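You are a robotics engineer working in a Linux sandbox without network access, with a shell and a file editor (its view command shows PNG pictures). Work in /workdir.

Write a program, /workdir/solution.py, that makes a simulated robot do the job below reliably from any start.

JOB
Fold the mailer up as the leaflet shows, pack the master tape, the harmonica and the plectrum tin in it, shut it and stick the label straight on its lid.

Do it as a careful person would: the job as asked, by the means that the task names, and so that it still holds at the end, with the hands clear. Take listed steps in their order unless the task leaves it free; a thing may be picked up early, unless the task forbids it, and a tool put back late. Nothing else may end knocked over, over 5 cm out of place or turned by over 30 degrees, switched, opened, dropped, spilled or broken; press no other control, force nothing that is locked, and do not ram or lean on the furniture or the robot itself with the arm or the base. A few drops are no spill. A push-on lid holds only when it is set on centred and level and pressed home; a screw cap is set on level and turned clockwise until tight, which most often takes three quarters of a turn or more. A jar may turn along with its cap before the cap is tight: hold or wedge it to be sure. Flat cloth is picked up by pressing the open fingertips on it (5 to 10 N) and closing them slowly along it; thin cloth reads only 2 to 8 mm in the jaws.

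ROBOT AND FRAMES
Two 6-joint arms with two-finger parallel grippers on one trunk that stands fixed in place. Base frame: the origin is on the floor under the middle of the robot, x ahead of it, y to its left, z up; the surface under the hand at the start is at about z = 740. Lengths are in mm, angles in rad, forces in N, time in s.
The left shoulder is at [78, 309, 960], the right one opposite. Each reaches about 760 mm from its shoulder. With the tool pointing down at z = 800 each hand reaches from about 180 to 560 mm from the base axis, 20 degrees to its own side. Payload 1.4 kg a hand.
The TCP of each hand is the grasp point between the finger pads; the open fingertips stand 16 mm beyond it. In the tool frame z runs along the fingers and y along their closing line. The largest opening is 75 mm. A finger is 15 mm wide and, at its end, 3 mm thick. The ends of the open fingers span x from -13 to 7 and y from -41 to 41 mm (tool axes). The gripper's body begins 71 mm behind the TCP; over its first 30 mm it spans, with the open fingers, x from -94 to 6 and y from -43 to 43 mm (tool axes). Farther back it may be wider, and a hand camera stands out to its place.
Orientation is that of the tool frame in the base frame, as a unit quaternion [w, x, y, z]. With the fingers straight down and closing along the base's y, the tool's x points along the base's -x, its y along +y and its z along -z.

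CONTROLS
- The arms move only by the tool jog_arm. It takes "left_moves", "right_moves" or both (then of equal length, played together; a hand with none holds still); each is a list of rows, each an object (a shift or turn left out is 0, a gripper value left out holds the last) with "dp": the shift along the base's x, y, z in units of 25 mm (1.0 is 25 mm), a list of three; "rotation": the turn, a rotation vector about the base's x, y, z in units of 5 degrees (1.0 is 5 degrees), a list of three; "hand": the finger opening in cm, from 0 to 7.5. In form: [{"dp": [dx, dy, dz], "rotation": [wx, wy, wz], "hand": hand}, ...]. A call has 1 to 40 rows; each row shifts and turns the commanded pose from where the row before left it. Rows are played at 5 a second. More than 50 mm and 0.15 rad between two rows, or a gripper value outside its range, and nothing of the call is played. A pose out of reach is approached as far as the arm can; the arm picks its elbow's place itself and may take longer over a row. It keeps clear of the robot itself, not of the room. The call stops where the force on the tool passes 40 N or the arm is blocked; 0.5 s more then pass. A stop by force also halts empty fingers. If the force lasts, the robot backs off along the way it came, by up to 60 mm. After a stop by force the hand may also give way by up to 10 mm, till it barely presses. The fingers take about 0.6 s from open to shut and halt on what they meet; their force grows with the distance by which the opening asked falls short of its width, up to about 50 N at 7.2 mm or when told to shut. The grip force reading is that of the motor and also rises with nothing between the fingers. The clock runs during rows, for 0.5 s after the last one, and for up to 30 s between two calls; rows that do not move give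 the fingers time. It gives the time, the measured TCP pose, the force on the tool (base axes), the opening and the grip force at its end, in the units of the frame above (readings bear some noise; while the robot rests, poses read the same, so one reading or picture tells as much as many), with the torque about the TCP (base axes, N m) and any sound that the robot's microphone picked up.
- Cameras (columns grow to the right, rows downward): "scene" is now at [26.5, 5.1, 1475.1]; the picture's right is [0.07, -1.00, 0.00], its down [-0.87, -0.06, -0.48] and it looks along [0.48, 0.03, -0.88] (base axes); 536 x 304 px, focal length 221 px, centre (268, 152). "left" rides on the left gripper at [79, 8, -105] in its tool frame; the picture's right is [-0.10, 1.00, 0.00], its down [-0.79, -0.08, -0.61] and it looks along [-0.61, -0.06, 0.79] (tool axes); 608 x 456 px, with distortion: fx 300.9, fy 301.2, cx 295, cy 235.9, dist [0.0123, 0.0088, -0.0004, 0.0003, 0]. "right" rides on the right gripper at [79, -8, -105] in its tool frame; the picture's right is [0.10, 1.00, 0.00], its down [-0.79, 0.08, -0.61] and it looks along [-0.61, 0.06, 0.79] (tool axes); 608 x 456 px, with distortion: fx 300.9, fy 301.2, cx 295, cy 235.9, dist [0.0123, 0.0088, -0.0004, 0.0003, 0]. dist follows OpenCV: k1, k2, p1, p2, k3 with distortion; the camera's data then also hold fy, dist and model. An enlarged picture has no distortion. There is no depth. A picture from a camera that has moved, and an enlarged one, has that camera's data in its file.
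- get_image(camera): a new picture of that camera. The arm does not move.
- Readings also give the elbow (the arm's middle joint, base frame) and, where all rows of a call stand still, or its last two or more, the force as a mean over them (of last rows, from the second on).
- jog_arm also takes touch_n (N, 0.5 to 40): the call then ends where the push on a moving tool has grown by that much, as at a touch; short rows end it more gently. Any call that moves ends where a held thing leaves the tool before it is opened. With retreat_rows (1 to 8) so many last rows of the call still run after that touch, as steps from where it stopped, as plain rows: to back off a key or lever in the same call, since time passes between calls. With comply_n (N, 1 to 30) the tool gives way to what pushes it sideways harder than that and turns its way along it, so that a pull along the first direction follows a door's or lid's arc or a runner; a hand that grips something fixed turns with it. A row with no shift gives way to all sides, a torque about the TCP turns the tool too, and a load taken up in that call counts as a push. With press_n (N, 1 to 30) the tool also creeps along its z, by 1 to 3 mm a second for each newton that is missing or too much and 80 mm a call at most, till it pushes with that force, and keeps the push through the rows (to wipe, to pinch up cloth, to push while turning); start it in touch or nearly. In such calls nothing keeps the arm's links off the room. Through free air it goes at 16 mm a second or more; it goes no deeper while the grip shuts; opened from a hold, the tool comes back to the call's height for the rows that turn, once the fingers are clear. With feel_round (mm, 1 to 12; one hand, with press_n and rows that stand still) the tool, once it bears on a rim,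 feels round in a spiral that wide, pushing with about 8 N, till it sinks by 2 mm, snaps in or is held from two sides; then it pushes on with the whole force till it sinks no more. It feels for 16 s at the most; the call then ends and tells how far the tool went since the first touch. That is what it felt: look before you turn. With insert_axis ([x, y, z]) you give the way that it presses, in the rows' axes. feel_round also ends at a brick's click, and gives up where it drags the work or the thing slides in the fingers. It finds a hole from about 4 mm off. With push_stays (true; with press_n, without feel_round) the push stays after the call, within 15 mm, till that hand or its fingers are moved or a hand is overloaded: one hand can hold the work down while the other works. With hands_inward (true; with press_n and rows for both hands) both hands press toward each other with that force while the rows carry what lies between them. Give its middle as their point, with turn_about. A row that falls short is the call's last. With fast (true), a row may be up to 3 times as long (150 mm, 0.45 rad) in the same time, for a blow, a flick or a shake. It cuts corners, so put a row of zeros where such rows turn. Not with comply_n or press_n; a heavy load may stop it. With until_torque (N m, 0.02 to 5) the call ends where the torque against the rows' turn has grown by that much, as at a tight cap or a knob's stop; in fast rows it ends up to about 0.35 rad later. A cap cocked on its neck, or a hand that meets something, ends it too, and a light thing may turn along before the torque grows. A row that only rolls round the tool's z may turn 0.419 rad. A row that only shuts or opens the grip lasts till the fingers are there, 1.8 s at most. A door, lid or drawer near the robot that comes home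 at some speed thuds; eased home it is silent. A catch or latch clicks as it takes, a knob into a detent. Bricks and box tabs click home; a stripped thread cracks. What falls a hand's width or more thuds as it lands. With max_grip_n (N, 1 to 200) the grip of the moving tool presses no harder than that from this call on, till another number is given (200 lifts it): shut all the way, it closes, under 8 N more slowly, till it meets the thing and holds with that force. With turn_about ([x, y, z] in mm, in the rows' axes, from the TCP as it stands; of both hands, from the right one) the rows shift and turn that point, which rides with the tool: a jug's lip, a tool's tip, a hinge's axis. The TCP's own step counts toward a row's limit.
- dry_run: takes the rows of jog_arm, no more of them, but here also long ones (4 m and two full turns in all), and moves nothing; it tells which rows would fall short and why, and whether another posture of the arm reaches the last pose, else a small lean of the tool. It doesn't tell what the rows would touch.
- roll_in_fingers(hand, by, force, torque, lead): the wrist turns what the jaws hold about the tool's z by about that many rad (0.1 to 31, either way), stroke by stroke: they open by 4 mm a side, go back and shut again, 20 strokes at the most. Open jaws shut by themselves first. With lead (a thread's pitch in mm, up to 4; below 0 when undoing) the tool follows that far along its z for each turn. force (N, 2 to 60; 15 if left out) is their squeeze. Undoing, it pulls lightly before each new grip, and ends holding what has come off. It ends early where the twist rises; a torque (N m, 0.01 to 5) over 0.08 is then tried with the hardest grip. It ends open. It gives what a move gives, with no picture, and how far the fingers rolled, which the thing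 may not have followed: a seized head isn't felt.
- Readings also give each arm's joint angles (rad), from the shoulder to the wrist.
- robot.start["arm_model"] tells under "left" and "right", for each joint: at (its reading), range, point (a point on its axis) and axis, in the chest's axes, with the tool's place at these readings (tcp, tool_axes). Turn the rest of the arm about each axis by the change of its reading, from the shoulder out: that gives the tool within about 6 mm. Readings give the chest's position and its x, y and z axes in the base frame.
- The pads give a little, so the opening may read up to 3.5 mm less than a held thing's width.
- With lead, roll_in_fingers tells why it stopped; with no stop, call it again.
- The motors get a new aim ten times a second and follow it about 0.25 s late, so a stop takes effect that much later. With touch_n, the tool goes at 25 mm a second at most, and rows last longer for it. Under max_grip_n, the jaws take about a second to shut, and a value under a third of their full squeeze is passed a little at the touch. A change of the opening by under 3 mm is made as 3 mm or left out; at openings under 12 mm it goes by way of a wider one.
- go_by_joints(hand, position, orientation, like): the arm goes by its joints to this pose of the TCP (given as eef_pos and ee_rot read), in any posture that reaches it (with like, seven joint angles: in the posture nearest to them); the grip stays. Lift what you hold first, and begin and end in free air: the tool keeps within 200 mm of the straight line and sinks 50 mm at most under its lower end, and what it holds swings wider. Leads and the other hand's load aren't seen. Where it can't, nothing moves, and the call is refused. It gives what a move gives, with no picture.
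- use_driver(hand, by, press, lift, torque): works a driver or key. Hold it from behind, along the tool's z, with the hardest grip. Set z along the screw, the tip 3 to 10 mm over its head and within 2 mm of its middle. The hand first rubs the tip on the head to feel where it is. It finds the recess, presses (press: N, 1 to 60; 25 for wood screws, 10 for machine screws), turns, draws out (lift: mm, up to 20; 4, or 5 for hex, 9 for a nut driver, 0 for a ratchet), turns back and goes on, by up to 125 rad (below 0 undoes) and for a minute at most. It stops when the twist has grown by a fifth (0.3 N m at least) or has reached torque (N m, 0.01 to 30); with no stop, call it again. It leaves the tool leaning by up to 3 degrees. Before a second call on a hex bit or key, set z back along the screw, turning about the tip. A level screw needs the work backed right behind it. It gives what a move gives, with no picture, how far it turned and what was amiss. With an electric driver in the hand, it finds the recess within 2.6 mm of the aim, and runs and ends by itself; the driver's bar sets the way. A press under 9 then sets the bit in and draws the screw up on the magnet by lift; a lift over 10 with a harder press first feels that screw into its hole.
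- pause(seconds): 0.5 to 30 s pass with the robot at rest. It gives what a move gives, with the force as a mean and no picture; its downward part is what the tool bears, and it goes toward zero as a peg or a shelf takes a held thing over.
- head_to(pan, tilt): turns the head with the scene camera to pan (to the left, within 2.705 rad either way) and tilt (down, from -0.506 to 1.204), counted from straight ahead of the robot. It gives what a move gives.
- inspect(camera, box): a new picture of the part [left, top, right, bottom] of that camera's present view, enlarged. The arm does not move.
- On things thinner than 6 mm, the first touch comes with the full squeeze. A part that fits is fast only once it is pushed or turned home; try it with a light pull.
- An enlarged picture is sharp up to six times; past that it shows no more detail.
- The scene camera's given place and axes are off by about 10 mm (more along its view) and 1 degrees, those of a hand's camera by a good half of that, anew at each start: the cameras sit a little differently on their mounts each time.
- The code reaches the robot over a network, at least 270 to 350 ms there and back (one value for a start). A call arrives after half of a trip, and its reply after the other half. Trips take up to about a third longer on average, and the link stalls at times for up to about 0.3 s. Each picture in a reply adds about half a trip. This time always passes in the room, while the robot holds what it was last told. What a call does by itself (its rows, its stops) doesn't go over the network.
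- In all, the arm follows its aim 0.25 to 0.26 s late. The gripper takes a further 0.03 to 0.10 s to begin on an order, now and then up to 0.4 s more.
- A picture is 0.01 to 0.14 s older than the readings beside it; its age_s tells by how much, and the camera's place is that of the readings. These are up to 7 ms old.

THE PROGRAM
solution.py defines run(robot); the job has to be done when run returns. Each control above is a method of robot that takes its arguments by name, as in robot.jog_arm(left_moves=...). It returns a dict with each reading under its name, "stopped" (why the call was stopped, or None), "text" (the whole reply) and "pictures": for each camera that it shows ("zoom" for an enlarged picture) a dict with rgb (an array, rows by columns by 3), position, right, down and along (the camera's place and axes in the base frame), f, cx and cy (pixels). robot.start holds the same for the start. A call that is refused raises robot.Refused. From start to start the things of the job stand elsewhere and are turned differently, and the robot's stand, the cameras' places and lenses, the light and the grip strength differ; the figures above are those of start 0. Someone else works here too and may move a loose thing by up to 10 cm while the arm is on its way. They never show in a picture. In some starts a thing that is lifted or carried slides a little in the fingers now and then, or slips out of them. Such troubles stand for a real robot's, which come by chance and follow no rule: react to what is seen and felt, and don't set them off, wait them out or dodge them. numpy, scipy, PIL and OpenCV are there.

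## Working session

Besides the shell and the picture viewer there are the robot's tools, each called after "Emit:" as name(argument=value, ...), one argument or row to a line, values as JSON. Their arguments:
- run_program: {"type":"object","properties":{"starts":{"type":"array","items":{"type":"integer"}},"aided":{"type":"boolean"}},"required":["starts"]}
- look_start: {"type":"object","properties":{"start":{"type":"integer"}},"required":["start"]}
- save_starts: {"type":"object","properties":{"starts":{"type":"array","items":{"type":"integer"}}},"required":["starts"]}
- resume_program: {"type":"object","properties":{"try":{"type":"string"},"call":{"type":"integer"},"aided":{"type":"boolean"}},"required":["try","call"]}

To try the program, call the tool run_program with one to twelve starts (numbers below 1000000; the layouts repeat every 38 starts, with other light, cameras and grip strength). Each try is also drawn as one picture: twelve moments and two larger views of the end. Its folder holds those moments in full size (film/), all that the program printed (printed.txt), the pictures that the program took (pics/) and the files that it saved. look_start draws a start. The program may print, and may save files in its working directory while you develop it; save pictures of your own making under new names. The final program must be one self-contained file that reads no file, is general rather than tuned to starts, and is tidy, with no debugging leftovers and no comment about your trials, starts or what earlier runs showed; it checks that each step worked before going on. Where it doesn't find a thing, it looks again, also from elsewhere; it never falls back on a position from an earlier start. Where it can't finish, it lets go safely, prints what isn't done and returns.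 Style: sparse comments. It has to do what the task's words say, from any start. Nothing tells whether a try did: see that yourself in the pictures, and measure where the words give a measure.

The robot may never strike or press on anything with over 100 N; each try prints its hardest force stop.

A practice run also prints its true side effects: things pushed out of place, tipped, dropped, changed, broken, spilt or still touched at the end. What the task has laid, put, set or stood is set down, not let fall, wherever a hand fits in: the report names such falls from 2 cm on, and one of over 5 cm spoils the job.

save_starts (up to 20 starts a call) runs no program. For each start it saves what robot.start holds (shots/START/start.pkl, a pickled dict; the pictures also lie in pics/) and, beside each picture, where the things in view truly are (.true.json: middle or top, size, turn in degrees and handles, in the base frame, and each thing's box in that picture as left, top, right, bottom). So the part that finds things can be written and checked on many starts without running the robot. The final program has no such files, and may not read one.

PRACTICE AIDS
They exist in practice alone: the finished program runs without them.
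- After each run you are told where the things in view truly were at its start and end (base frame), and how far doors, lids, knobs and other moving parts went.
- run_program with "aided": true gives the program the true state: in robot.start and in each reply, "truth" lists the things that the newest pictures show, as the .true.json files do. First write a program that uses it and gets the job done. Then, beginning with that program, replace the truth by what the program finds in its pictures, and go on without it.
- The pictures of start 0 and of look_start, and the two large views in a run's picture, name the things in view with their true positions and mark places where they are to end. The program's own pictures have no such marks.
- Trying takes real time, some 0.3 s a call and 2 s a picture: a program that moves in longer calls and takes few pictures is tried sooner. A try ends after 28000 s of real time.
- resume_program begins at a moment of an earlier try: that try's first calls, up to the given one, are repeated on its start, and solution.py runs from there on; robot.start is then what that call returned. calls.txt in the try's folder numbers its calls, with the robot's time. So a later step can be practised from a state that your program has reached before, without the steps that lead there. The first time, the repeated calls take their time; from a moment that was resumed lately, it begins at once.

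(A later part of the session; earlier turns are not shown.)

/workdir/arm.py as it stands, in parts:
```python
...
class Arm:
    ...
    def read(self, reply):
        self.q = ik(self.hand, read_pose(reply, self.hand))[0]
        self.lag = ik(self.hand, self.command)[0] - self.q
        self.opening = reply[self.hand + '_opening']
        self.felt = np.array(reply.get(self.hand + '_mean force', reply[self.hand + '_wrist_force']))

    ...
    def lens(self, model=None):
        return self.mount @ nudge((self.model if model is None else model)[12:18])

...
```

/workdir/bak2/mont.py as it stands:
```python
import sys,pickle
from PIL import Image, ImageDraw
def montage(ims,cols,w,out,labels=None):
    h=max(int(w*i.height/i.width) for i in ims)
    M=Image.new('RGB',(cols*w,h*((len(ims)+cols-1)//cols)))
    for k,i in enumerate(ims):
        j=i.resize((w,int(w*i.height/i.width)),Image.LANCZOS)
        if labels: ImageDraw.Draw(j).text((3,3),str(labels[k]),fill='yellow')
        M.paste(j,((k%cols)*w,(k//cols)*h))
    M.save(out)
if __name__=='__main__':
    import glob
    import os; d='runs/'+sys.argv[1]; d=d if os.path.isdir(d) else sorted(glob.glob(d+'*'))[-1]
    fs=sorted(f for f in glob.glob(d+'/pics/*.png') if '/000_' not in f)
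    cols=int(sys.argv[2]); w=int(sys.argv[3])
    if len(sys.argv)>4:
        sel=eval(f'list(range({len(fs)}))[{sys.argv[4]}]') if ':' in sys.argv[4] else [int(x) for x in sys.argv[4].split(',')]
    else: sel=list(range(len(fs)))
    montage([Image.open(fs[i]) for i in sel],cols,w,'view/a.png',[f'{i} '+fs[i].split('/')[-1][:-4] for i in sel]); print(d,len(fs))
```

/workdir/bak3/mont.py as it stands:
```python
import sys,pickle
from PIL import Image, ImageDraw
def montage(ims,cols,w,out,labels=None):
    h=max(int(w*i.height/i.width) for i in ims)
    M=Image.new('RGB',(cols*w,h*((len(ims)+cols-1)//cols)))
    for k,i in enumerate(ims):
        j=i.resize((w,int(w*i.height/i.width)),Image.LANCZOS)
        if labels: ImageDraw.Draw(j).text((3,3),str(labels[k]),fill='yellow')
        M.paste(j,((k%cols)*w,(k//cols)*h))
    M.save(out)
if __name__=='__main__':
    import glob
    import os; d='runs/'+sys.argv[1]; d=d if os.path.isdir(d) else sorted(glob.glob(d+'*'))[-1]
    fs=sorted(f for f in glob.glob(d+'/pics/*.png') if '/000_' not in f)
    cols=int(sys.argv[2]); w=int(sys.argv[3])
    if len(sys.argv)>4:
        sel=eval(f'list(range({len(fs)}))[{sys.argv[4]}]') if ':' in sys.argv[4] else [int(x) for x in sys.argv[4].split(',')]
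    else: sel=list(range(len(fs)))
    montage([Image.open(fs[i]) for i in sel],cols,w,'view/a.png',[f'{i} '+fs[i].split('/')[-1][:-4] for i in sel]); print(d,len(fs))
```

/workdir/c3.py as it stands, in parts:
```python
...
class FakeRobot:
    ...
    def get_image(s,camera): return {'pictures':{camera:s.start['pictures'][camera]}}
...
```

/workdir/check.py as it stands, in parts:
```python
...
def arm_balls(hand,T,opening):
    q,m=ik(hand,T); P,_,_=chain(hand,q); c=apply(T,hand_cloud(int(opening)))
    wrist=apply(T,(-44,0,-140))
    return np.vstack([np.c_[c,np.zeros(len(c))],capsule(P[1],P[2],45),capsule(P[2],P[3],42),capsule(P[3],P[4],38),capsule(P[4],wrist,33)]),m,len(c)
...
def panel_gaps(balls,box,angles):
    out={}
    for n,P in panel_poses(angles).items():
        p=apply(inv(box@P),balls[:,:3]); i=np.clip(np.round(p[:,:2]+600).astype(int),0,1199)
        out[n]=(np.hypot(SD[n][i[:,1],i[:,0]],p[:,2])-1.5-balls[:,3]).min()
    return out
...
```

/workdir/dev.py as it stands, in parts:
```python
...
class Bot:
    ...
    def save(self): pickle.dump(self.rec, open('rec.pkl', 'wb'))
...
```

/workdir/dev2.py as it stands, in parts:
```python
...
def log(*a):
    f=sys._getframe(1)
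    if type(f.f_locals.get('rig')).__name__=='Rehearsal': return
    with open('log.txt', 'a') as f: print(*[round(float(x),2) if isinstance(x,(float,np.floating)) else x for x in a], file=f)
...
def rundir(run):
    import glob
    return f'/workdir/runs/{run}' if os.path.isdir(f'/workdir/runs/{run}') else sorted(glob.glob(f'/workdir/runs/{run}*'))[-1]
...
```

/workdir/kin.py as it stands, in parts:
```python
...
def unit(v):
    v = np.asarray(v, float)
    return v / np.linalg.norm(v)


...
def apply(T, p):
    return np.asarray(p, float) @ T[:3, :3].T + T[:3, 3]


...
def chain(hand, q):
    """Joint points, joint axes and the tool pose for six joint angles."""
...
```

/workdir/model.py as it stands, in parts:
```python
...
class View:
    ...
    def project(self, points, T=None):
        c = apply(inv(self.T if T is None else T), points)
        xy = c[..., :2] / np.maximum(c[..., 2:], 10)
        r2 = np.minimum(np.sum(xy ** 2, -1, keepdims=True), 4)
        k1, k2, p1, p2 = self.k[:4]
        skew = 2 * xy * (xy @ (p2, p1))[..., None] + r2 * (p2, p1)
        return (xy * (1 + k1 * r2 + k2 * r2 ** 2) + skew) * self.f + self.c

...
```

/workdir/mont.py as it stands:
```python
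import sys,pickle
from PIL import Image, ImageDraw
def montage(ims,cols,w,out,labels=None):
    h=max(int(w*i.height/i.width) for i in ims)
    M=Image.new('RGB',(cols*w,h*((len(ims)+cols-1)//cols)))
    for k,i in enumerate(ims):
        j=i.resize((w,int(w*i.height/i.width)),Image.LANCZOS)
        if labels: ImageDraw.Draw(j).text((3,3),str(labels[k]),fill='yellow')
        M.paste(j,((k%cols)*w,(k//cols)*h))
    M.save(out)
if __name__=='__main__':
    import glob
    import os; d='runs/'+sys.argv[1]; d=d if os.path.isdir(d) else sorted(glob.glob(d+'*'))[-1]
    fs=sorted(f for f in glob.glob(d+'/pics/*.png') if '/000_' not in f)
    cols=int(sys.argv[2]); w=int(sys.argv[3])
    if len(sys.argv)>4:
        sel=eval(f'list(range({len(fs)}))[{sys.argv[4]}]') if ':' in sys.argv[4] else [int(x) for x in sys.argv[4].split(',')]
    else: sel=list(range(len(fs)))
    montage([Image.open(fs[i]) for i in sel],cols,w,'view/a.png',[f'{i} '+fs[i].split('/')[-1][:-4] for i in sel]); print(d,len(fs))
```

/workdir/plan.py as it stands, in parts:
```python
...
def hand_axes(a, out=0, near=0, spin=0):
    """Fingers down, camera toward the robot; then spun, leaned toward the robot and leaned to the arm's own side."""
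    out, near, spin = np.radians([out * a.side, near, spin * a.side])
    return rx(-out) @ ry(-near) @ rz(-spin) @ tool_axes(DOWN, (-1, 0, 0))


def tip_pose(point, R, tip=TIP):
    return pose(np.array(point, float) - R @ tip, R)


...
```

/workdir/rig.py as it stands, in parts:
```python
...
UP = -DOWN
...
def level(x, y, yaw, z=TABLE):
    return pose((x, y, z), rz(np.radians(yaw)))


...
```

```bash
cd /workdir && sed -n 1,110p model.py
```

```text
import cv2
from functools import cached_property, lru_cache
from scipy.ndimage import map_coordinates
from kin import *


def mirrored(points, sx=1, sy=1):
    return [(x * sx, y * sy) for x, y in points]


def both_sides(half):
    return half + mirrored(half[::-1], -1)


def both_ends(half):
    return half + mirrored(half[::-1], 1, -1)


def make_panels():
    """name: (parent, point on the crease, axis of the crease, outline); x to the right, y toward the lid."""
    panels = {
        'floor': (None, None, None, both_sides([(83.3, -56.5), (83.3, 56.5)])),
        'front': ('floor', (0, -56.5), (-1, 0), both_sides([(80, -56.5), (80, -127.4), (11, -127.4), (9.5, -122), (5.5, -118)])),
        'back': ('floor', (0, 56.5), (1, 0), both_sides([(80, 56.5), (80, 127.2)])),
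        'lid': ('back', (0, 127.2), (1, 0), both_sides([(72.3, 127.2), (72.3, 237.2)])),
        'tuck': ('lid', (0, 237.2), (1, 0), both_sides([(67, 237.2), (67, 278), (64.5, 288), (59, 295), (52, 299.5), (43, 301.3)]))}
    ear = [(80, 59.2), (127.5, 59.2), (131.7, 63.5), (131.7, 109.5), (106.5, 123.5), (80, 125.4)]
    wing = [(72.3, 129.5), (83, 130.5), (93, 134.5), (105, 143), (118, 157), (133.2, 175.5), (133.2, 208), (72.3, 229.5)]
    for s, n in ((-1, 'L'), (1, 'R')):
        for name, parent, x, outline in (
                ('outer', 'floor', 83.3, both_ends([(83.3, 56.5), (91, 57.9), (154.3, 57.9)])),
                ('top', 'outer' + n, 154.3, both_ends([(154.3, 53.7), (161.1, 53.6)])),
                ('inner', 'top' + n, 161.1, both_ends([(161.1, 53.6), (228.7, 50.8)])),
                ('fear', 'front', 80, mirrored(ear, 1, -1)), ('bear', 'back', 80, ear), ('wing', 'lid', 72.3, wing)):
            panels[name + n] = (parent, (s * x, 0), (0, -s), mirrored(outline, s))
    return panels


PANELS = make_panels()
CARD = 1.0


def panel_poses(angles):
    out = {'floor': pose((0, 0, CARD))}
    for name, (parent, point, axis, _) in PANELS.items():
        if parent:
            a = np.radians(angles.get(name, 0))
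            R = rx(a * axis[0]) if axis[0] else ry(a * axis[1])
            p = np.array([*point, 0.])
            out[name] = out[parent] @ pose(p - R @ p, R)
    return out


def make_samples(step=4):
    out = {}
    for name, (_, _, _, outline) in PANELS.items():
        a = np.array(outline, float)
        b = np.roll(a, -1, 0)
        way = np.sign(np.sum(a[:, 0] * b[:, 1] - a[:, 1] * b[:, 0]))
        rows = []
        for p, q in zip(a, b):
            n = int(np.linalg.norm(q - p) / step)
            d = unit(q - p)
            rows += [(*(p + (q - p) * (i + .5) / n), 0, *d * way, 0) for i in range(n)]
        out[name] = np.array(rows)
    return out


def make_cloud(outline, step=10):
    outline = np.array(outline, 'f4')
    lo, hi = outline.min(0), outline.max(0)
    xs, ys = (np.linspace(a, b, int((b - a) / step) + 2) for a, b in zip(lo, hi))
    return np.array([(x, y, 0) for x in xs for y in ys if cv2.pointPolygonTest(outline, (float(x), float(y)), True) > -3])


SAMPLES = make_samples()
CLOUDS = {name: make_cloud(panel[3]) for name, panel in PANELS.items()}


TINTS = {'wood': (0, 0), 'grey': (-.34, -.06), 'teal': (-.95, .26), 'green': (-.9, .72), 'purple': (-.55, -.42), 'maroon': (-.05, -.5),
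         'red': (1, -.62), 'yellow': (.75, .3), 'brown': (.62, -.05)}


class View:
    hidden = wood = None

    def __init__(self, pic):
        self.rgb = pic['rgb']
        self.T = pose(pic['position'], np.column_stack([pic['right'], pic['down'], pic['along']]))
        self.T[:3, :3] = Rot.from_matrix(self.T[:3, :3]).as_matrix()
        self.f = np.array([pic['f'], pic.get('fy', pic['f'])])
        self.c = np.array([pic['cx'], pic['cy']]) - .5
        self.k = pic.get('dist', [0, 0, 0, 0, 0])
        self.size = self.rgb.shape[1::-1]
        smooth = cv2.GaussianBlur(self.rgb.astype('f4'), (0, 0), .8)
        r, g, b = np.moveaxis(smooth, -1, 0)
        self.smooth = smooth
        self.chroma = (g + b) / 2 - r
        self.teal = (self.chroma > .09 * (r + g + b) + 2) & (g - r > .09 * (r + g + b) + 2) & (b - r > .4 * (g - r))

    @cached_property
    def tint(self):
        r, g, b = np.moveaxis(np.log(self.smooth + 6), -1, 0)
        return np.stack([r - b, g - (r + b) / 2, (r + g + b) / 3], -1)

    def wood_tint(self, points):
        uv = self.project(points).reshape(-1, 2)
        x, y = uv[self.inside(uv)].round().astype(int).T
        r, g, b = self.smooth[y, x].T
        return np.median(self.tint[y, x][(r > g) & (g > b) & (r < 1.5 * g) & (r > 1.1 * b) & (r > 50) & (self.hidden[y, x] == 0)], 0)
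```

```bash
cd /workdir && cat rr.py; grep -n -E 'straight|^ear|truth|^locate|^place' runs/078*/log.txt | cut -c1-200 | head -30; cat runs/078*/calls.txt | sed -n 175,200p | cut -c1-160
```

```text
import sys,pickle,glob
from dev2 import *
d=rundir(sys.argv[1]); rec=pickle.load(open(d+'/rec.pkl','rb')); a,b=int(sys.argv[2]),int(sys.argv[3]); hs=sys.argv[4] if len(sys.argv)>4 else 'lr'
for r in rec:
    if a<=r['n']<=b:
        print(r['n'],round(r['t']),*[f"| {h} tip{apply(x['at'],TIP).round().astype(int)} e{(apply(x['at'],TIP)-apply(x['aim'],TIP)).round().astype(int)} lag{np.degrees(x['lag']).round(1)} F{x['felt'].round().astype(int)} p{x['push'].round().astype(int)}" for h,x in zip('lr',r['arms']) if h in hs])
2:place 595 [385. 157.] -81.0 room 21.66
6:locate [406.5  53. ] 177.04 {} moved [ 0.1 -1.1  0.1] sd [1.6 1.2 0.2] 490 531
10:locate [385.6 154.9] -81.48 {'back': 69, 'lid': -1, 'front': 83} moved [ 2.2  0.3 -0.5] sd [1.1 1.3 0.2 0.8 1.2 1. ] 1138 1179
11:   truth [390.0, 152.0, 741.0] -82.0 front=84.2 bearL=-0.8 fearL=-0.5 wingL=0.3 lid=-0.2 tuck=-1.2
13:locate [386.3 154. ] -81.41 {} moved [0.9 0.6 0.1] sd [1.1 1.2 0.2] 920 998
15:ear back=68.4 front=71.7 bearL=-0.8 fearL=-0.5 bearR=-0.8 fearR=163.7 outerR=0.2
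17:ear back=51.9 front=71.7 bearL=-0.8 fearL=-0.5 bearR=147.5 fearR=94.5
19:straight back=82.1 front=71.7 bearL=-0.8 fearL=-0.5 bearR=84.8
20:straight back=77.8 front=71.7 bearL=-0.8 fearL=-0.5 lid=-1.9 bearR=84.8
106:locate [385.6 157.2] -81.85 {'outerR': 1, 'topR': 1, 'innerR': 1} moved [-2.3  0.3 -0.4] sd [1.1 1.4 0.2 5.7 9.1 9.2] 853 1157
107:locate [385.6 157.2] -81.85 {'outerR': 1, 'topR': 1, 'innerR': 1} moved [-2.3  0.3 -0.4] sd [1.1 1.4 0.2 5.7 9.1 9.2] 853 1157
108:locate [385.6 157.4] -81.88 {'outerR': 42, 'topR': 0, 'innerR': 0} moved [-2.5  0.3 -0.4] sd [ 1.1  1.4  0.2  6.5 10.  10. ] 866 1136
109:locate [385.5 157.4] -81.89 {'outerR': 49, 'topR': 0, 'innerR': 75} moved [-2.6  0.3 -0.4] sd [1.1 1.4 0.2 3.9 8.1 7.6] 866 1121
110:locate [385.6 157.5] -81.89 {'outerR': 54, 'topR': 35, 'innerR': 70} moved [-2.6  0.3 -0.4] sd [1.1 1.4 0.2 8.5 9.8 9.9] 867 1148
111:locate [385.6 157.4] -81.86 {'outerR': 88, 'topR': 90, 'innerR': 90} moved [-2.5  0.4 -0.4] sd [ 1.1  1.3  0.2  0.7  9.9 10. ] 1076 1179
112:   truth [390.0, 154.0, 741.0] -83.0 front=83.4 bearL=-0.6 fearL=-0.4 wingL=-1.5 lid=-1.0 tuck=-0.9
115:place 595 [420. -15.] -92.0 room 25
118:locate [385.  157.5] -82.08 {} moved [-0.1 -0.6 -0.2] sd [1.  1.2 0.2] 660 795
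119:locate [422.2 -10.3] -92.81 {} moved [-4.8  2.  -0.8] sd [1.7 1.9 0.2] 271 313
120:   truth [424.0, -13.0, 743.0] -93.0 back=82.4 front=83.4 lid=-0.9 bearR=89.5 fearR=89.5 innerR=108.4 outerR=89.9 topR=71.7
122:ear back=82.5 front=83.3 fearL=166.9 bearR=89.5 fearR=89.5 innerR=108.4 outerR=89.9 topR=71.7
124:ear back=82.5 bearL=165.0 fearL=96.2 bearR=89.5 fearR=89.5 innerR=108.5 outerR=89.9 topR=71.6
138:place 595 [433. -13.] -92.0 room 24.95
140:locate [439.1 -19.5] -91.97 {'lid': -3} moved [6.3 6.3 0. ] sd [3.2 4.8 2.  3.4] 25 1283
141:locate [ 286.  -161.4] -152.23 {'lid': -1} moved [-3.4 -0.  -0.2] sd [2.2 2.7 1.3 1.2] 19 922
145:locate [ 279.8 -163.9] -152.34 {'lid': -1} moved [ 3.3 -0.7 -0.3] sd [2.7 6.9 1.6 2.5] 14 685
149:locate [435.7 -18.6] -93.29 {} moved [ 5.5  2.8 -1.3] sd [4.  7.1 2.8] 15 1294
150:locate [ 278.6 -160. ] -152.16 {} moved [ 2.5 -4.7 -0.2] sd [2.5 3.1 1.8] 26 862
153:locate [ 279.2 -160.8] -152.34 {} moved [ 2.3 -3.8 -0.3] sd [3.3 3.6 3. ] 15 706
157:locate [435.1 -18.6] -93.33 {} moved [ 5.5  2.3 -1.3] sd [4.  7.2 2.9] 13 1318
175 416.7 s get_image
176 420.5 s jog_arm
177 420.9 s inspect
178 421.3 s get_image
179 421.8 s get_image
180 424.3 s jog_arm
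181 426.9 s jog_arm
182 429.9 s jog_arm
183 431.8 s jog_arm
184 439.7 s jog_arm
185 442.7 s jog_arm
186 445.1 s jog_arm
187 446.9 s jog_arm
188 454.6 s jog_arm
189 457.7 s jog_arm
190 459.8 s jog_arm
191 465.2 s jog_arm
192 467.5 s jog_arm
193 469.5 s jog_arm
194 475.9 s jog_arm
195 481.1 s jog_arm
196 483.4 s jog_arm
197 489.2 s jog_arm
198 490.8 s jog_arm
199 492.7 s jog_arm
200 494.0 s jog_arm
```

```bash
cd /workdir && python3 rr.py 078 179 197 | cut -c1-260; ls runs/078*; ls runs/078*/film
```

```text
180 424 | l tip[368 206 756] e[-3  2  0] lag[ 0.8  1.1  0.2 -1.2  0.9  1.2] F[1 1 1] p[0 0 0] | r tip[ 289 -262  939] e[-1 -2 -1] lag[-0.1 -0.7  0.6  0.3 -1.1 -0.2] F[1 0 1] p[0 0 0]
181 427 | l tip[369 206 741] e[-2  2 -1] lag[0.3 4.7 2.8 1.6 8.3 0.6] F[ 0  1 21] p[  0   0 -20] | r tip[ 289 -262  939] e[-1 -2 -1] lag[-0.1 -0.6  0.6  0.3 -1.1 -0.2] F[2 0 1] p[0 0 0]
182 430 | l tip[369 206 741] e[-2  2 -1] lag[0.3 4.7 2.8 1.6 8.3 0.6] F[ 1  0 22] p[  0   0 -20] | r tip[320 -24 781] e[-3 -4 -2] lag[ 0.6  1.3  0.3 -2.5  0.9  2.4] F[0 0 1] p[0 0 0]
183 432 | l tip[369 206 741] e[-2  2 -1] lag[0.3 4.7 2.8 1.6 8.3 0.6] F[ 0  1 22] p[  0   0 -20] | r tip[322  26 759] e[0 0 1] lag[ 0.4  1.3 -1.  -0.7  0.8  0.6] F[-1 -1  2] p[0 0 0]
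184 440 | l tip[369 206 741] e[-2  2 -1] lag[0.2 4.7 2.9 1.7 8.2 0.6] F[ 0  1 22] p[  0   0 -20] | r tip[349 104 762] e[-10   3   3] lag[ 0.6  1.6 -0.7  1.5 -1.5 -0.7] F[-1 -2  2] p[-2  1  0]
185 443 | l tip[369 206 741] e[-2  2 -1] lag[0.2 4.7 2.9 1.7 8.2 0.6] F[ 0  1 22] p[  0   0 -20] | r tip[385   4 774] e[ 1 -1  1] lag[-0.3 -1.3 -0.9  1.  -1.  -0.9] F[ 0  0 -2] p[0 0 0]
186 445 | l tip[369 206 741] e[-2  2 -1] lag[0.2 4.7 2.8 1.7 8.2 0.6] F[ 0 -1 22] p[  0   0 -20] | r tip[488   6 786] e[-5  3  2] lag[ 0.   1.9 -1.9  1.1  0.8 -1.3] F[-4 -1  1] p[0 0 0]
187 447 | l tip[369 205 741] e[-2  2 -1] lag[0.2 4.7 2.9 1.7 8.  0.5] F[ 0  1 22] p[  0   0 -20] | r tip[483  46 761] e[ 2 -2  2] lag[ 0.6  1.6  0.4 -0.6  0.6  0.8] F[ 0 -1  1] p[0 0 0]
188 455 | l tip[369 206 741] e[-2  2 -1] lag[0.2 4.7 2.9 1.7 8.1 0.5] F[ 0  1 22] p[  0   0 -20] | r tip[448 112 766] e[8 1 7] lag[ 0.3  1.3 -1.3 -2.2  0.7  0.8] F[-3 -3  2] p[2 1 0]
189 458 | l tip[369 205 741] e[-2  2 -1] lag[0.2 4.7 2.9 1.5 8.1 0.6] F[ 0  1 23] p[  0   0 -20] | r tip[437  10 775] e[2 0 0] lag[-0.3 -1.5  0.7  0.8 -1.2 -0.9] F[ 3  1 -1] p[0 0 0]
190 460 | l tip[369 206 741] e[-2  2 -1] lag[0.2 4.7 2.9 1.5 8.1 0.6] F[ 0  0 22] p[  0   0 -20] | r tip[496  40 779] e[-2 -1  1] lag[ 0.4  1.6 -1.4 -1.2  1.2 -0.8] F[-2 -1  1] p[0 0 0]
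191 465 | l tip[368 205 741] e[-4  2 -1] lag[0.1 4.7 2.8 1.4 8.1 0.4] F[ 0  1 23] p[  0   0 -20] | r tip[460  87 785] e[ 6 -3 -5] lag[ 1.8 -1.4  0.9  0.7 -4.1  1. ] F[ 6 -1 -3] p[-4 -1  0]
192 468 | l tip[368 205 741] e[-4  2 -1] lag[0.1 4.7 2.8 1.4 8.1 0.4] F[ 1  1 22] p[  0   0 -20] | r tip[477  93 788] e[ 0 -1  2] lag[-0.3  1.6 -1.3  1.  -0.7 -0.6] F[-4 -1  2] p[0 0 0]
193 470 | l tip[368 205 741] e[-4  2 -1] lag[0.1 4.7 2.8 1.4 8.1 0.4] F[ 0  1 22] p[  0   0 -20] | r tip[486  38 791] e[ 1 -1  4] lag[-0.2 -1.6  0.9  0.9  1.8 -0.6] F[ 3  1 -1] p[0 0 0]
194 476 | l tip[368 205 741] e[-4  2 -1] lag[0.1 4.7 2.8 1.4 8.1 0.4] F[ 0  0 23] p[  0   0 -20] | r tip[292  83 821] e[-2  0  1] lag[ 0.1  1.3  0.5  0.7 -1.   0.6] F[ 0 -1  1] p[0 0 0]
195 481 | l tip[368 205 741] e[-4  2 -1] lag[0.1 4.7 2.9 1.4 8.1 0.5] F[ 0  0 22] p[  0   0 -20] | r tip[333  86 796] e[-7 -3 -1] lag[-1.4  1.2 -1.3 -2.9  1.3 -1.7] F[-6 -4  1] p[2 0 0]
196 483 | l tip[368 205 741] e[-4  2 -1] lag[0.1 4.7 2.8 1.4 8.1 0.4] F[ 0  0 22] p[  0   0 -20] | r tip[300  82 821] e[ 1 -1 -1] lag[ 0.5 -1.6 -0.9  0.6  0.7  0.6] F[ 0 -1 -2] p[0 0 0]
197 489 | l tip[368 205 741] e[-4  2 -1] lag[0.  4.6 3.  1.1 7.9 0.4] F[ 0  2 24] p[  0   0 -20] | r tip[412 -91 809] e[-2 -5 -1] lag[ 0.   1.9 -2.4  1.2  0.7 -0.4] F[-5 -2  0] p[0 0 0]
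calls.txt
cp_right.pkl
film
film.png
log.txt
pics
printed.txt
rec.pkl
solution.py
views.pkl
00_0s.png
01_39s.png
02_86s.png
03_155s.png
04_221s.png
05_321s.png
06_455s.png
07_631s.png
08_812s.png
09_862s.png
10_895s.png
11_931s.png
```

```bash
cd /workdir && grep -n TIGHT runs/078*/log.txt | head -5; cat > solution.py <<'E'
import numpy as np
from PIL import Image
def run(robot):
    for t in robot.start['truth']:
        print(t['name'], {k:t[k] for k in t if k in ('now','centre','yaw','tilt')})
    for c in ('scene','left','right'):
        r=robot.get_image(camera=c)
    r=robot.inspect(camera='scene',box=[150,90,300,200])
    for t in r['truth']:
        if 'mailer' in t['name']: print(t['name'], {k:t[k] for k in t if k in ('now','centre','yaw','tilt')})
E
```

```text
(no output)
```

Emit:
resume_program(
  try="078_start14",
  call=191,
  aided=true,
)

```text
start 14: the program ran to its end; ended at 467 s after 4 calls; force stops 0; side effects: post box is still touched; post box back is still touched; post box left dust is still touched; picture: runs/079_start14/film.png
truly, at the start (base frame, mm): mailer middle [368.0, 138.0, 741.0], turned -98.0 degrees; master tape middle [443.0, -218.0, 752.0], turned 114.0 degrees; mailer inside top [372.0, 137.0, 743.0], turned -98.0 degrees; harmonica middle [353.0, -252.0, 753.0], turned 107.0 degrees; plectrum tin middle [272.0, -283.0, 752.0], turned 117.0 degrees; label middle [389.0, 487.0, 815.0], turned -117.0 degrees; mailer front wall middle [277.0, 150.0, 741.0], turned to 0.0 degrees (shut 90.0, open 0.0); mailer right front ear middle [264.0, 46.0, 741.0], turned to -0.0 degrees (shut 90.0, open 0.0); mailer left front ear middle [293.0, 254.0, 741.0], turned to -0.0 degrees (shut 90.0,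 open 0.0); mailer right outer wall middle [352.0, 20.0, 741.0], turned to -0.0 degrees (shut 90.0, open 0.0); mailer left outer wall middle [384.0, 256.0, 741.0], turned to -0.0 degrees (shut 90.0, open 0.0); mailer back wall middle [460.0, 125.0, 741.0], turned to -0.0 degrees (shut 90.0, open 0.0); mailer right wall top middle [347.0, -19.0, 741.0], turned to 0.0 degrees (shut 90.0, open 0.0); mailer left wall top middle [390.0, 294.0, 741.0], turned to 0.0 degrees (shut 90.0, open 0.0); mailer right back ear middle [444.0, 21.0, 741.0], turned to 0.0 degrees (shut 90.0, open 0.0); mailer left back ear middle [472.0, 229.0, 741.0], turned to 0.0 degrees (shut 90.0, open 0.0)
truly, at the end (base frame, mm): mailer middle [386.0, 151.0, 741.0], turned -85.0 degrees; master tape middle [443.0, -218.0, 752.0], turned 114.0 degrees; mailer inside top [390.0, 152.0, 743.0], turned -85.0 degrees; harmonica middle [353.0, -252.0, 753.0], turned 107.0 degrees; plectrum tin middle [272.0, -283.0, 752.0], turned 117.0 degrees; label middle [389.0, 487.0, 815.0], turned -117.0 degrees; mailer right back ear middle [429.0, 72.0, 779.0], turned to 84.8 degrees (shut 90.0, open 0.0); mailer left outer wall middle [376.0, 270.0, 742.0], turned to 0.1 degrees (shut 90.0, open 0.0); mailer right lid wing middle [474.0, 60.0, 864.0], turned to 0.1 degrees (shut 90.0, open 0.0); mailer left front ear middle [310.0, 250.0, 774.0], turned to -0.5 degrees (shut 90.0, open 0.0); mailer left back ear middle [438.0, 261.0, 775.0], turned to -0.8 degrees (shut 90.0, open 0.0); mailer front wall middle [318.0, 146.0, 775.0], turned to 71.7 degrees (shut 90.0, open 0.0); mailer right outer wall middle [395.0, 33.0, 742.0], turned to 0.0 degrees (shut 90.0, open 0.0); mailer back wall middle [447.0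, 156.0, 777.0], turned to 82.1 degrees (shut 90.0, open 0.0); mailer left wall top middle [372.0, 309.0, 742.0], turned to -0.1 degrees (shut 90.0, open 0.0); mailer right wall top middle [399.0, -6.0, 742.0], turned to -0.0 degrees (shut 90.0, open 0.0)
truly, parts that move: mailer front wall turns from 90 (shut) to 0 (open) degrees: 0 at the start, 0 to 86.7 on the way, 71.7 at the end; mailer right front ear turns from 90 (shut) to 0 (open) degrees: -0 at the start, -0.5 to 163.7 on the way, 94.5 at the end; mailer left front ear turns from 90 (shut) to 0 (open) degrees: -0 at the start, -0.5 to -0 on the way, -0.5 at the end; mailer right outer wall turns from 90 (shut) to 0 (open) degrees: -0 at the start, -0 to 0.2 on the way, 0 at the end; mailer left outer wall turns from 90 (shut) to 0 (open) degrees: -0 at the start, -0 to 0.1 on the way, 0.1 at the end; mailer back wall turns from 90 (shut) to 0 (open) degrees: -0 at the start, -0 to 82.1 on the way, 82.1 at the end; mailer right wall top turns from 90 (shut) to 0 (open) degrees: 0 at the start, 0 to 0 on the way, -0 at the end; mailer left wall top turns from 90 (shut) to 0 (open) degrees: 0 at the start, -0.1 to 0 on the way, -0.1 at the end
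mailer {'centre': [386.0, 151.0, 741.0], 'yaw': -85.0, 'tilt': 0}
master tape {'centre': [443.0, -218.0, 752.0], 'yaw': 114.0, 'tilt': 0}
mailer inside {'yaw': -85.0}
harmonica {'centre': [353.0, -252.0, 753.0], 'yaw': 107.0, 'tilt': 0}
plectrum tin {'centre': [272.0, -283.0, 752.0], 'yaw': 117.0, 'tilt': 0}
label {'centre': [389.0, 487.0, 815.0], 'yaw': -117.0, 'tilt': 0}
mailer right back ear {'centre': [429.0, 73.0, 779.0], 'now': 84.8}
mailer left outer wall {'centre': [376.0, 270.0, 742.0], 'now': 0.1}
mailer right lid wing {'centre': [475.0, 60.0, 864.0], 'now': 0.1}
mailer left front ear {'centre': [310.0, 250.0, 774.0], 'now': -0.5}
mailer left back ear {'centre': [438.0, 261.0, 775.0], 'now': -0.8}
mailer front wall {'centre': [318.0, 146.0, 775.0], 'now': 71.7}
mailer right outer wall {'centre': [396.0, 33.0, 742.0], 'now': 0.0}
mailer back wall {'centre': [447.0, 157.0, 777.0], 'now': 82.1}
mailer left wall top {'centre': [372.0, 309.0, 742.0], 'now': -0.1}
mailer right wall top {'centre': [399.0, -6.0, 742.0], 'now': -0.0}
mailer {'centre': [386.0, 151.0, 741.0], 'yaw': -85.0, 'tilt': 0}
mailer inside {'yaw': -85.0}
mailer right back ear {'centre': [429.0, 73.0, 779.0], 'now': 84.8}
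mailer left outer wall {'centre': [376.0, 270.0, 742.0], 'now': 0.1}
mailer right lid wing {'centre': [474.0, 60.0, 864.0], 'now': 0.1}
mailer left front ear {'centre': [310.0, 250.0, 774.0], 'now': -0.5}
mailer left back ear {'centre': [438.0, 261.0, 775.0], 'now': -0.8}
mailer front wall {'centre': [318.0, 146.0, 775.0], 'now': 71.7}
mailer right outer wall {'centre': [396.0, 33.0, 742.0], 'now': 0.0}
mailer back wall {'centre': [447.0, 156.0, 777.0], 'now': 82.1}
mailer left wall top {'centre': [372.0, 309.0, 742.0], 'now': -0.1}
mailer right wall top {'centre': [399.0, -6.0, 742.0], 'now': -0.0}
```

```bash
cd /workdir && ls runs/079*/pics && python3 mont.py 079 2 640
```

```text
233_scene.json
233_scene.png
234_left.json
234_left.png
235_right.json
235_right.png
236_zoom.json
236_zoom.png
runs/079_start14 4
```

View /workdir/view/a.png

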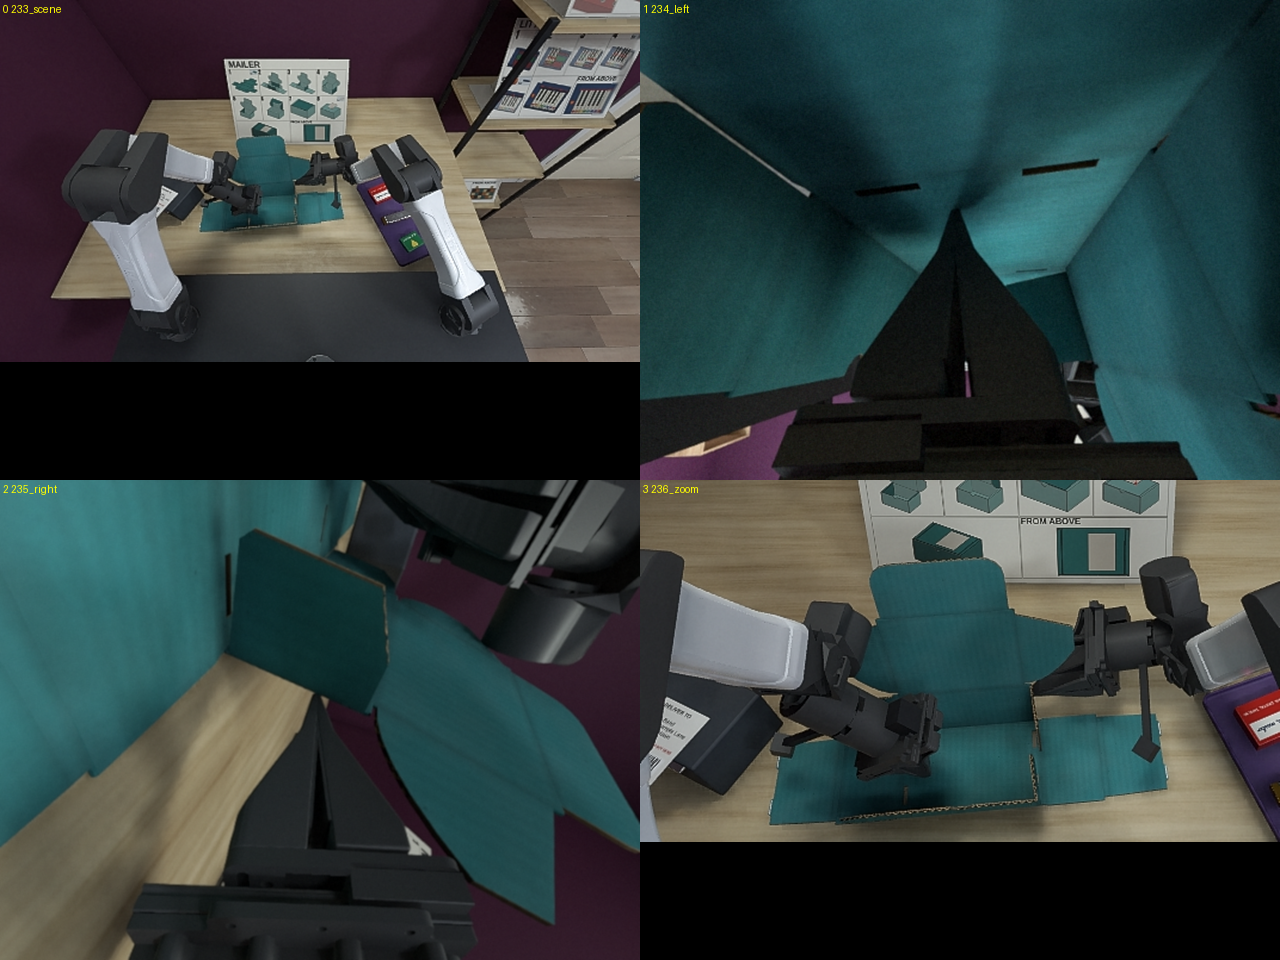

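```bash
cd /workdir && cat kin.py | sed -n 1,95p; cat check.py | head -40
```

```text
import numpy as np
from scipy.spatial.transform import Rotation as Rot

SIDE = {'left': 1, 'right': -1}
Q_LOW = np.array([-2.583, -1.536, 0.035, -1.536, 0.035, -2.059])
Q_HIGH = np.array([3.019, 2.059, 3.054, 1.536, 3.107, 2.059])


def unit(v):
    v = np.asarray(v, float)
    return v / np.linalg.norm(v)


def rot(axis, deg):
    return Rot.from_rotvec(unit(axis) * np.radians(deg)).as_matrix()


def rx(a):
    c, s = np.cos(a), np.sin(a)
    return np.array([[1, 0, 0], [0, c, -s], [0, s, c]])


def ry(a):
    c, s = np.cos(a), np.sin(a)
    return np.array([[c, 0, s], [0, 1, 0], [-s, 0, c]])


def rz(a):
    c, s = np.cos(a), np.sin(a)
    return np.array([[c, -s, 0], [s, c, 0], [0, 0, 1]])


def pose(p, R=None):
    T = np.eye(4)
    T[:3, 3] = p
    if R is not None:
        T[:3, :3] = R
    return T


def apply(T, p):
    return np.asarray(p, float) @ T[:3, :3].T + T[:3, 3]


def inv(T):
    return pose(-T[:3, :3].T @ T[:3, 3], T[:3, :3].T)


def rotvec(R):
    return Rot.from_matrix(R).as_rotvec()


def turn(v):
    return Rot.from_rotvec(v).as_matrix()


def tool_axes(z, x):
    z = unit(z)
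    x = unit(np.asarray(x, float) - z * np.dot(x, z))
    return np.column_stack([x, np.cross(z, x), z])


def chain(hand, q):
    """Joint points, joint axes and the tool pose for six joint angles."""
    s = SIDE[hand]
    steps = [((60, 300 * s, 960), rz, -s * q[0], (0, 0, -s)),
             ((20, 0, 0), ry, q[1], (0, 1, 0)),
             ((0, 0, 264), ry, q[2] - np.pi / 2, (0, 1, 0)),
             ((245, 0, 60), ry, q[3] - np.pi / 2, (0, 1, 0)),
             ((0, 0, -74), rx, s * (q[4] - np.pi / 2), (s, 0, 0)),
             ((0, 0, -35.3), rz, s * q[5], (0, 0, s))]
    p, R, points, axes = np.zeros(3), np.eye(3), [], []
    for shift, f, angle, axis in steps:
        p = p + R @ shift
        R = R @ f(angle)
        points.append(p)
        axes.append(R @ axis)
    return np.array(points), np.array(axes), pose(p + R @ (-44, 0, -131), R @ np.diag([-1., 1, -1]))


def ik(hand, T):
    """Joint angles for a tool pose and the margin (rad) to the nearest limit."""
    s = SIDE[hand]
    w = apply(T, (-44, 0, -166.3)) - (60, 300 * s, 960)
    heading = np.arctan2(w[1], w[0])
    M = rz(-heading) @ T[:3, :3] @ np.diag([-1., 1, -1])
    pitch, yaw, roll = np.arctan2(M[0, 2], M[2, 2]), -np.arcsin(np.clip(M[1, 2], -1, 1)), np.arctan2(M[1, 0], M[1, 1])
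    a, b = np.hypot(w[0], w[1]) - 20 + 74 * np.sin(pitch), w[2] + 74 * np.cos(pitch)
    fore, d = np.hypot(245, 60), np.hypot(a, b)
    c = (d * d - 264 ** 2 - fore ** 2) / (2 * 264 * fore)
    bend = np.arccos(np.clip(c, -1, 1))
    q1 = np.arctan2(a, b) - np.arctan2(fore * np.sin(bend), 264 + fore * np.cos(bend))
    q2 = bend + np.arctan2(60, 245)
    q = np.array([-s * heading, q1, q2, pitch + np.pi - q1 - q2, np.pi / 2 + s * yaw, s * roll])
    return q, min((q - Q_LOW).min(), (Q_HIGH - q).min(), bend if c < 1 else 1 - c)
"""Offline clearance checks for motion design."""
from dev2 import *
from scipy.spatial import cKDTree, ConvexHull
from functools import lru_cache
def surface(p,step=5):
    h=ConvexHull(p); out=[]
    for t in h.simplices:
        a,b,c=p[t]; n=int(max(np.linalg.norm(a-b),np.linalg.norm(a-c),np.linalg.norm(b-c))/step)+1
        out+=[a+(b-a)*i/n+(c-a)*j/n for i in range(n+1) for j in range(n+1-i)]
    out=np.array(out); _,i=np.unique(np.round(out/(step*.6)),axis=0,return_index=True)
    return np.vstack([out[i],p])
@lru_cache(None)
def hand_cloud(o): return np.vstack([surface(p) for p in hand_parts(o)])
def capsule(a,b,r):
    n=int(np.linalg.norm(b-a)/10)+2
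    return np.c_[np.linspace(a,b,n),[r]*n]
def arm_balls(hand,T,opening):
    q,m=ik(hand,T); P,_,_=chain(hand,q); c=apply(T,hand_cloud(int(opening)))
    wrist=apply(T,(-44,0,-140))
    return np.vstack([np.c_[c,np.zeros(len(c))],capsule(P[1],P[2],45),capsule(P[2],P[3],42),capsule(P[3],P[4],38),capsule(P[4],wrist,33)]),m,len(c)
def ball_gap(A,B):
    best=1e9
    for r in np.unique(B[:,3]):
        d,_=cKDTree(B[B[:,3]==r,:3]).query(A[:,:3]); best=min(best,(d-r-A[:,3]).min())
    return best
SD={}
for n,(_,_,_,o) in PANELS.items():
    im=np.zeros((1200,1200),np.uint8); cv2.fillPoly(im,[np.round((np.array(o)+600)).astype(np.int32)],1)
    SD[n]=cv2.distanceTransform(1-im,cv2.DIST_L2,5)
def panel_gaps(balls,box,angles):
    out={}
    for n,P in panel_poses(angles).items():
        p=apply(inv(box@P),balls[:,:3]); i=np.clip(np.round(p[:,:2]+600).astype(int),0,1199)
        out[n]=(np.hypot(SD[n][i[:,1],i[:,0]],p[:,2])-1.5-balls[:,3]).min()
    return out
def report(box,angles,poses,tag='',tipzone=22,near=15):
    """poses: {hand:(T,opening)}"""
    s=tag; B={}
    for h,(T,o) in poses.items():
        b,m,n=arm_balls(h,T,o); B[h]=b
```

```bash
cd /workdir && sed -n 40,63p check.py; cat > w1.py <<'E'
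import pickle,glob,re
from dev2 import *
import check
from job import *
reach={0:85,12:89,14:82,18:87,21:90,25:89,3:91,33:89,9:90}
for s,r in reach.items():
    d=f'runs/076_start{s}'
    L=open(d+'/log.txt').read().split('\n')
    i=[k for k,l in enumerate(L) if l.startswith('ear')][0]
    loc=[l for l in L[:i] if l.startswith('locate')][-2]
    x,y,yaw=map(float,re.findall(r'-?\d+\.?\d*',loc)[:3]); box=level(x,y,yaw)
    class A: side=1
    T=tip_pose(apply(box,(-50,-7,2)),hand_axes(A,36,0,90))
    out=[]
    for TT in (T, tip_pose(apply(box,(-50,2,2)),box[:3,:3]@rz(np.pi/2)@hand_axes(A,36,9,90)), tip_pose(apply(box,(-50,-4,2)),box[:3,:3]@rz(np.pi/2)@hand_axes(A,28,10,90))):
        b,mg,n=check.arm_balls('left',TT,0)
        g=check.panel_gaps(b,box,dict(back=r if TT is T else 92,front=92 if TT is not T else 84)); g2=check.panel_gaps(b[n:],box,dict(back=r if TT is T else 92,front=84))
        out.append(' '.join(f'{k}={g[k]:.0f}' for k in ('wingL','lid','back','front','fearL'))+f' arm-wing={g2["wingL"]:.0f} mg={np.degrees(mg):.0f}')
    print(s,r,(x,y,yaw),*out,sep=' | ')
E
timeout 300 python3 w1.py
```

```text
        b,m,n=arm_balls(h,T,o); B[h]=b
        far=np.r_[apply(inv(T),b[:n,:3])[:,2]<16-tipzone,np.ones(len(b)-n,bool)]
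        g=panel_gaps(b[far],box,angles)
        q=ik(h,T)[0]; j=np.argmin(np.minimum(q-Q_LOW,Q_HIGH-q))
        body=b[apply(inv(T),b[:,:3])[:,2]<-45]
        s+=f' | {h[0]} m{np.degrees(m):.0f}(j{j}) tab{(body[:,2]-body[:,3]).min()-740:.0f} '+' '.join(f'{k}:{v:.0f}' for k,v in g.items() if v<near and (angles.get(k,0) or k[1:4]=='ear' or k[:3] in('lid','win','tuc','inn')))
    if len(B)==2: s+=f' | hands {ball_gap(B["left"],B["right"]):.0f}'
    return s
def render(box,angles,poses,k=1.):
    ims=[]
    for V in (np.array([[1,0,0],[0,-1,0],[0,0,1.]]),np.array([[1,0,0],[0,0,-1],[0,-1,0.]]),np.array([[0,1,0],[0,0,-1],[1,0,0.]])):
        im=np.full((420,520,3),255,np.uint8); items=[]
        c=np.array([260,250 if V[2,2] else 380])
        for n,P in panel_poses(angles).items():
            items.append((apply(P,[(x,y,0) for x,y in PANELS[n][3]])@V.T,(150,150,0),False))
        for h,(T,o) in poses.items():
            for p in hand_parts(o): items.append((apply(inv(box)@T,p)@V.T,(0,0,200) if h=='right' else (200,0,0),True))
            P=apply(inv(box),chain(h,ik(h,T)[0])[0])@V.T
            cv2.polylines(im,[(P[:,:2]*k+c).astype(np.int32)],False,(170,170,170),3)
        for p,col,hull in items:
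            uv=(p[:,:2]*k+c).astype(np.int32)
            cv2.polylines(im,[cv2.convexHull(uv) if hull else uv],True,col,1,cv2.LINE_AA)
        ims.append(im)
    return np.hstack(ims)
0 | 85 | (408.9, 59.6, -81.58) | wingL=17 lid=21 back=19 front=20 fearL=18 arm-wing=30 mg=52 | wingL=19 lid=18 back=24 front=-0 fearL=-1 arm-wing=39 mg=46 | wingL=27 lid=26 back=30 front=-0 fearL=-1 arm-wing=48 mg=48
12 | 89 | (428.2, 38.7, -86.81) | wingL=16 lid=18 back=18 front=16 fearL=14 arm-wing=25 mg=54 | wingL=19 lid=18 back=24 front=-0 fearL=-1 arm-wing=39 mg=56 | wingL=27 lid=26 back=30 front=-0 fearL=-1 arm-wing=48 mg=58
14 | 82 | (384.1, 155.3, -81.63) | wingL=21 lid=25 back=23 front=20 fearL=18 arm-wing=38 mg=34 | wingL=19 lid=18 back=24 front=-0 fearL=-1 arm-wing=39 mg=36 | wingL=27 lid=26 back=30 front=-0 fearL=-1 arm-wing=48 mg=36
18 | 87 | (443.3, 17.0, -86.6) | wingL=19 lid=21 back=21 front=17 fearL=14 arm-wing=30 mg=55 | wingL=19 lid=18 back=24 front=-0 fearL=-1 arm-wing=39 mg=62 | wingL=27 lid=26 back=30 front=-0 fearL=-1 arm-wing=48 mg=64
21 | 90 | (414.2, 16.8, -91.52) | wingL=19 lid=17 back=21 front=13 fearL=9 arm-wing=28 mg=56 | wingL=19 lid=18 back=24 front=-0 fearL=-1 arm-wing=39 mg=57 | wingL=27 lid=26 back=30 front=-0 fearL=-1 arm-wing=48 mg=59
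25 | 89 | (413.8, -3.6, -86.64) | wingL=16 lid=18 back=18 front=16 fearL=14 arm-wing=25 mg=57 | wingL=19 lid=18 back=24 front=-0 fearL=-1 arm-wing=39 mg=56 | wingL=27 lid=26 back=30 front=-0 fearL=-1 arm-wing=48 mg=60
3 | 91 | (460.2, 116.8, -96.16) | wingL=18 lid=13 back=23 front=9 fearL=5 arm-wing=31 mg=39 | wingL=19 lid=18 back=24 front=-0 fearL=-1 arm-wing=39 mg=38 | wingL=27 lid=26 back=30 front=-0 fearL=-1 arm-wing=48 mg=41
33 | 89 | (444.0, -63.4, -91.91) | wingL=20 lid=19 back=22 front=13 fearL=9 arm-wing=31 mg=58 | wingL=19 lid=18 back=24 front=-0 fearL=-1 arm-wing=39 mg=64 | wingL=27 lid=26 back=30 front=-0 fearL=-1 arm-wing=48 mg=69
9 | 90 | (430.8, -6.1, -91.52) | wingL=19 lid=17 back=21 front=13 fearL=9 arm-wing=28 mg=56 | wingL=19 lid=18 back=24 front=-0 fearL=-1 arm-wing=39 mg=61 | wingL=27 lid=26 back=30 front=-0 fearL=-1 arm-wing=48 mg=65
```

```bash
cd /workdir && cat > w2.py <<'E'
import pickle,json,sys
from dev2 import *
from PIL import Image
rec=pickle.load(open(rundir('078')+'/rec.pkl','rb')); r=[x for x in rec if x['n']==191][0]
views=pickle.load(open(rundir('078')+'/views.pkl','rb'))
d,_=pickle.load(open(rundir('078')+'/cp_right.pkl','rb'))
ims=[]
for f,cam in (('236_zoom','scene'),('235_right','right')):
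    j=json.load(open(rundir('079')+f'/pics/{f}.json')); j['rgb']=np.array(Image.open(rundir('079')+f'/pics/{f}.png').convert('RGB'))
    v=View(j)
    if cam=='scene': v.T=v.T@d['head_fix']
    else: v.T=r['arms'][1]['at']@d['right'].lens()
    k=2 if cam=='scene' else 1.5
    im=cv2.resize((255*(v.rgb/255.)**.6).astype(np.uint8),None,fx=k,fy=k,interpolation=cv2.INTER_CUBIC)
    for h,x in zip(HANDS,r['arms']):
        if cam=='right' and h=='right': continue
        P,A,T=chain(h,ik(h,x['at'])[0]); f_=A[4]*SIDE[h]
        u=unit(np.cross(f_,UP)); w=np.cross(f_,u)
        for t in (30,60,90):
            c=[P[4]+t*f_+30*(np.cos(a)*u+np.sin(a)*w) for a in np.linspace(0,6.3,30)]
            cv2.polylines(im,[(v.project(np.array(c))*k).astype(np.int32)],True,(255,255,0),1)
        cv2.polylines(im,[(v.project(np.vstack([P[3:],apply(T,(-44,0,-66))]))*k).astype(np.int32)],False,(255,0,0),1)
    ims.append(im)
H=max(i.shape[0] for i in ims)
Image.fromarray(np.hstack([np.pad(i,((0,H-i.shape[0]),(0,0),(0,0))) for i in ims])).save('view/a.png')
E
timeout 100 python3 w2.py
```

```text
(no output)
```

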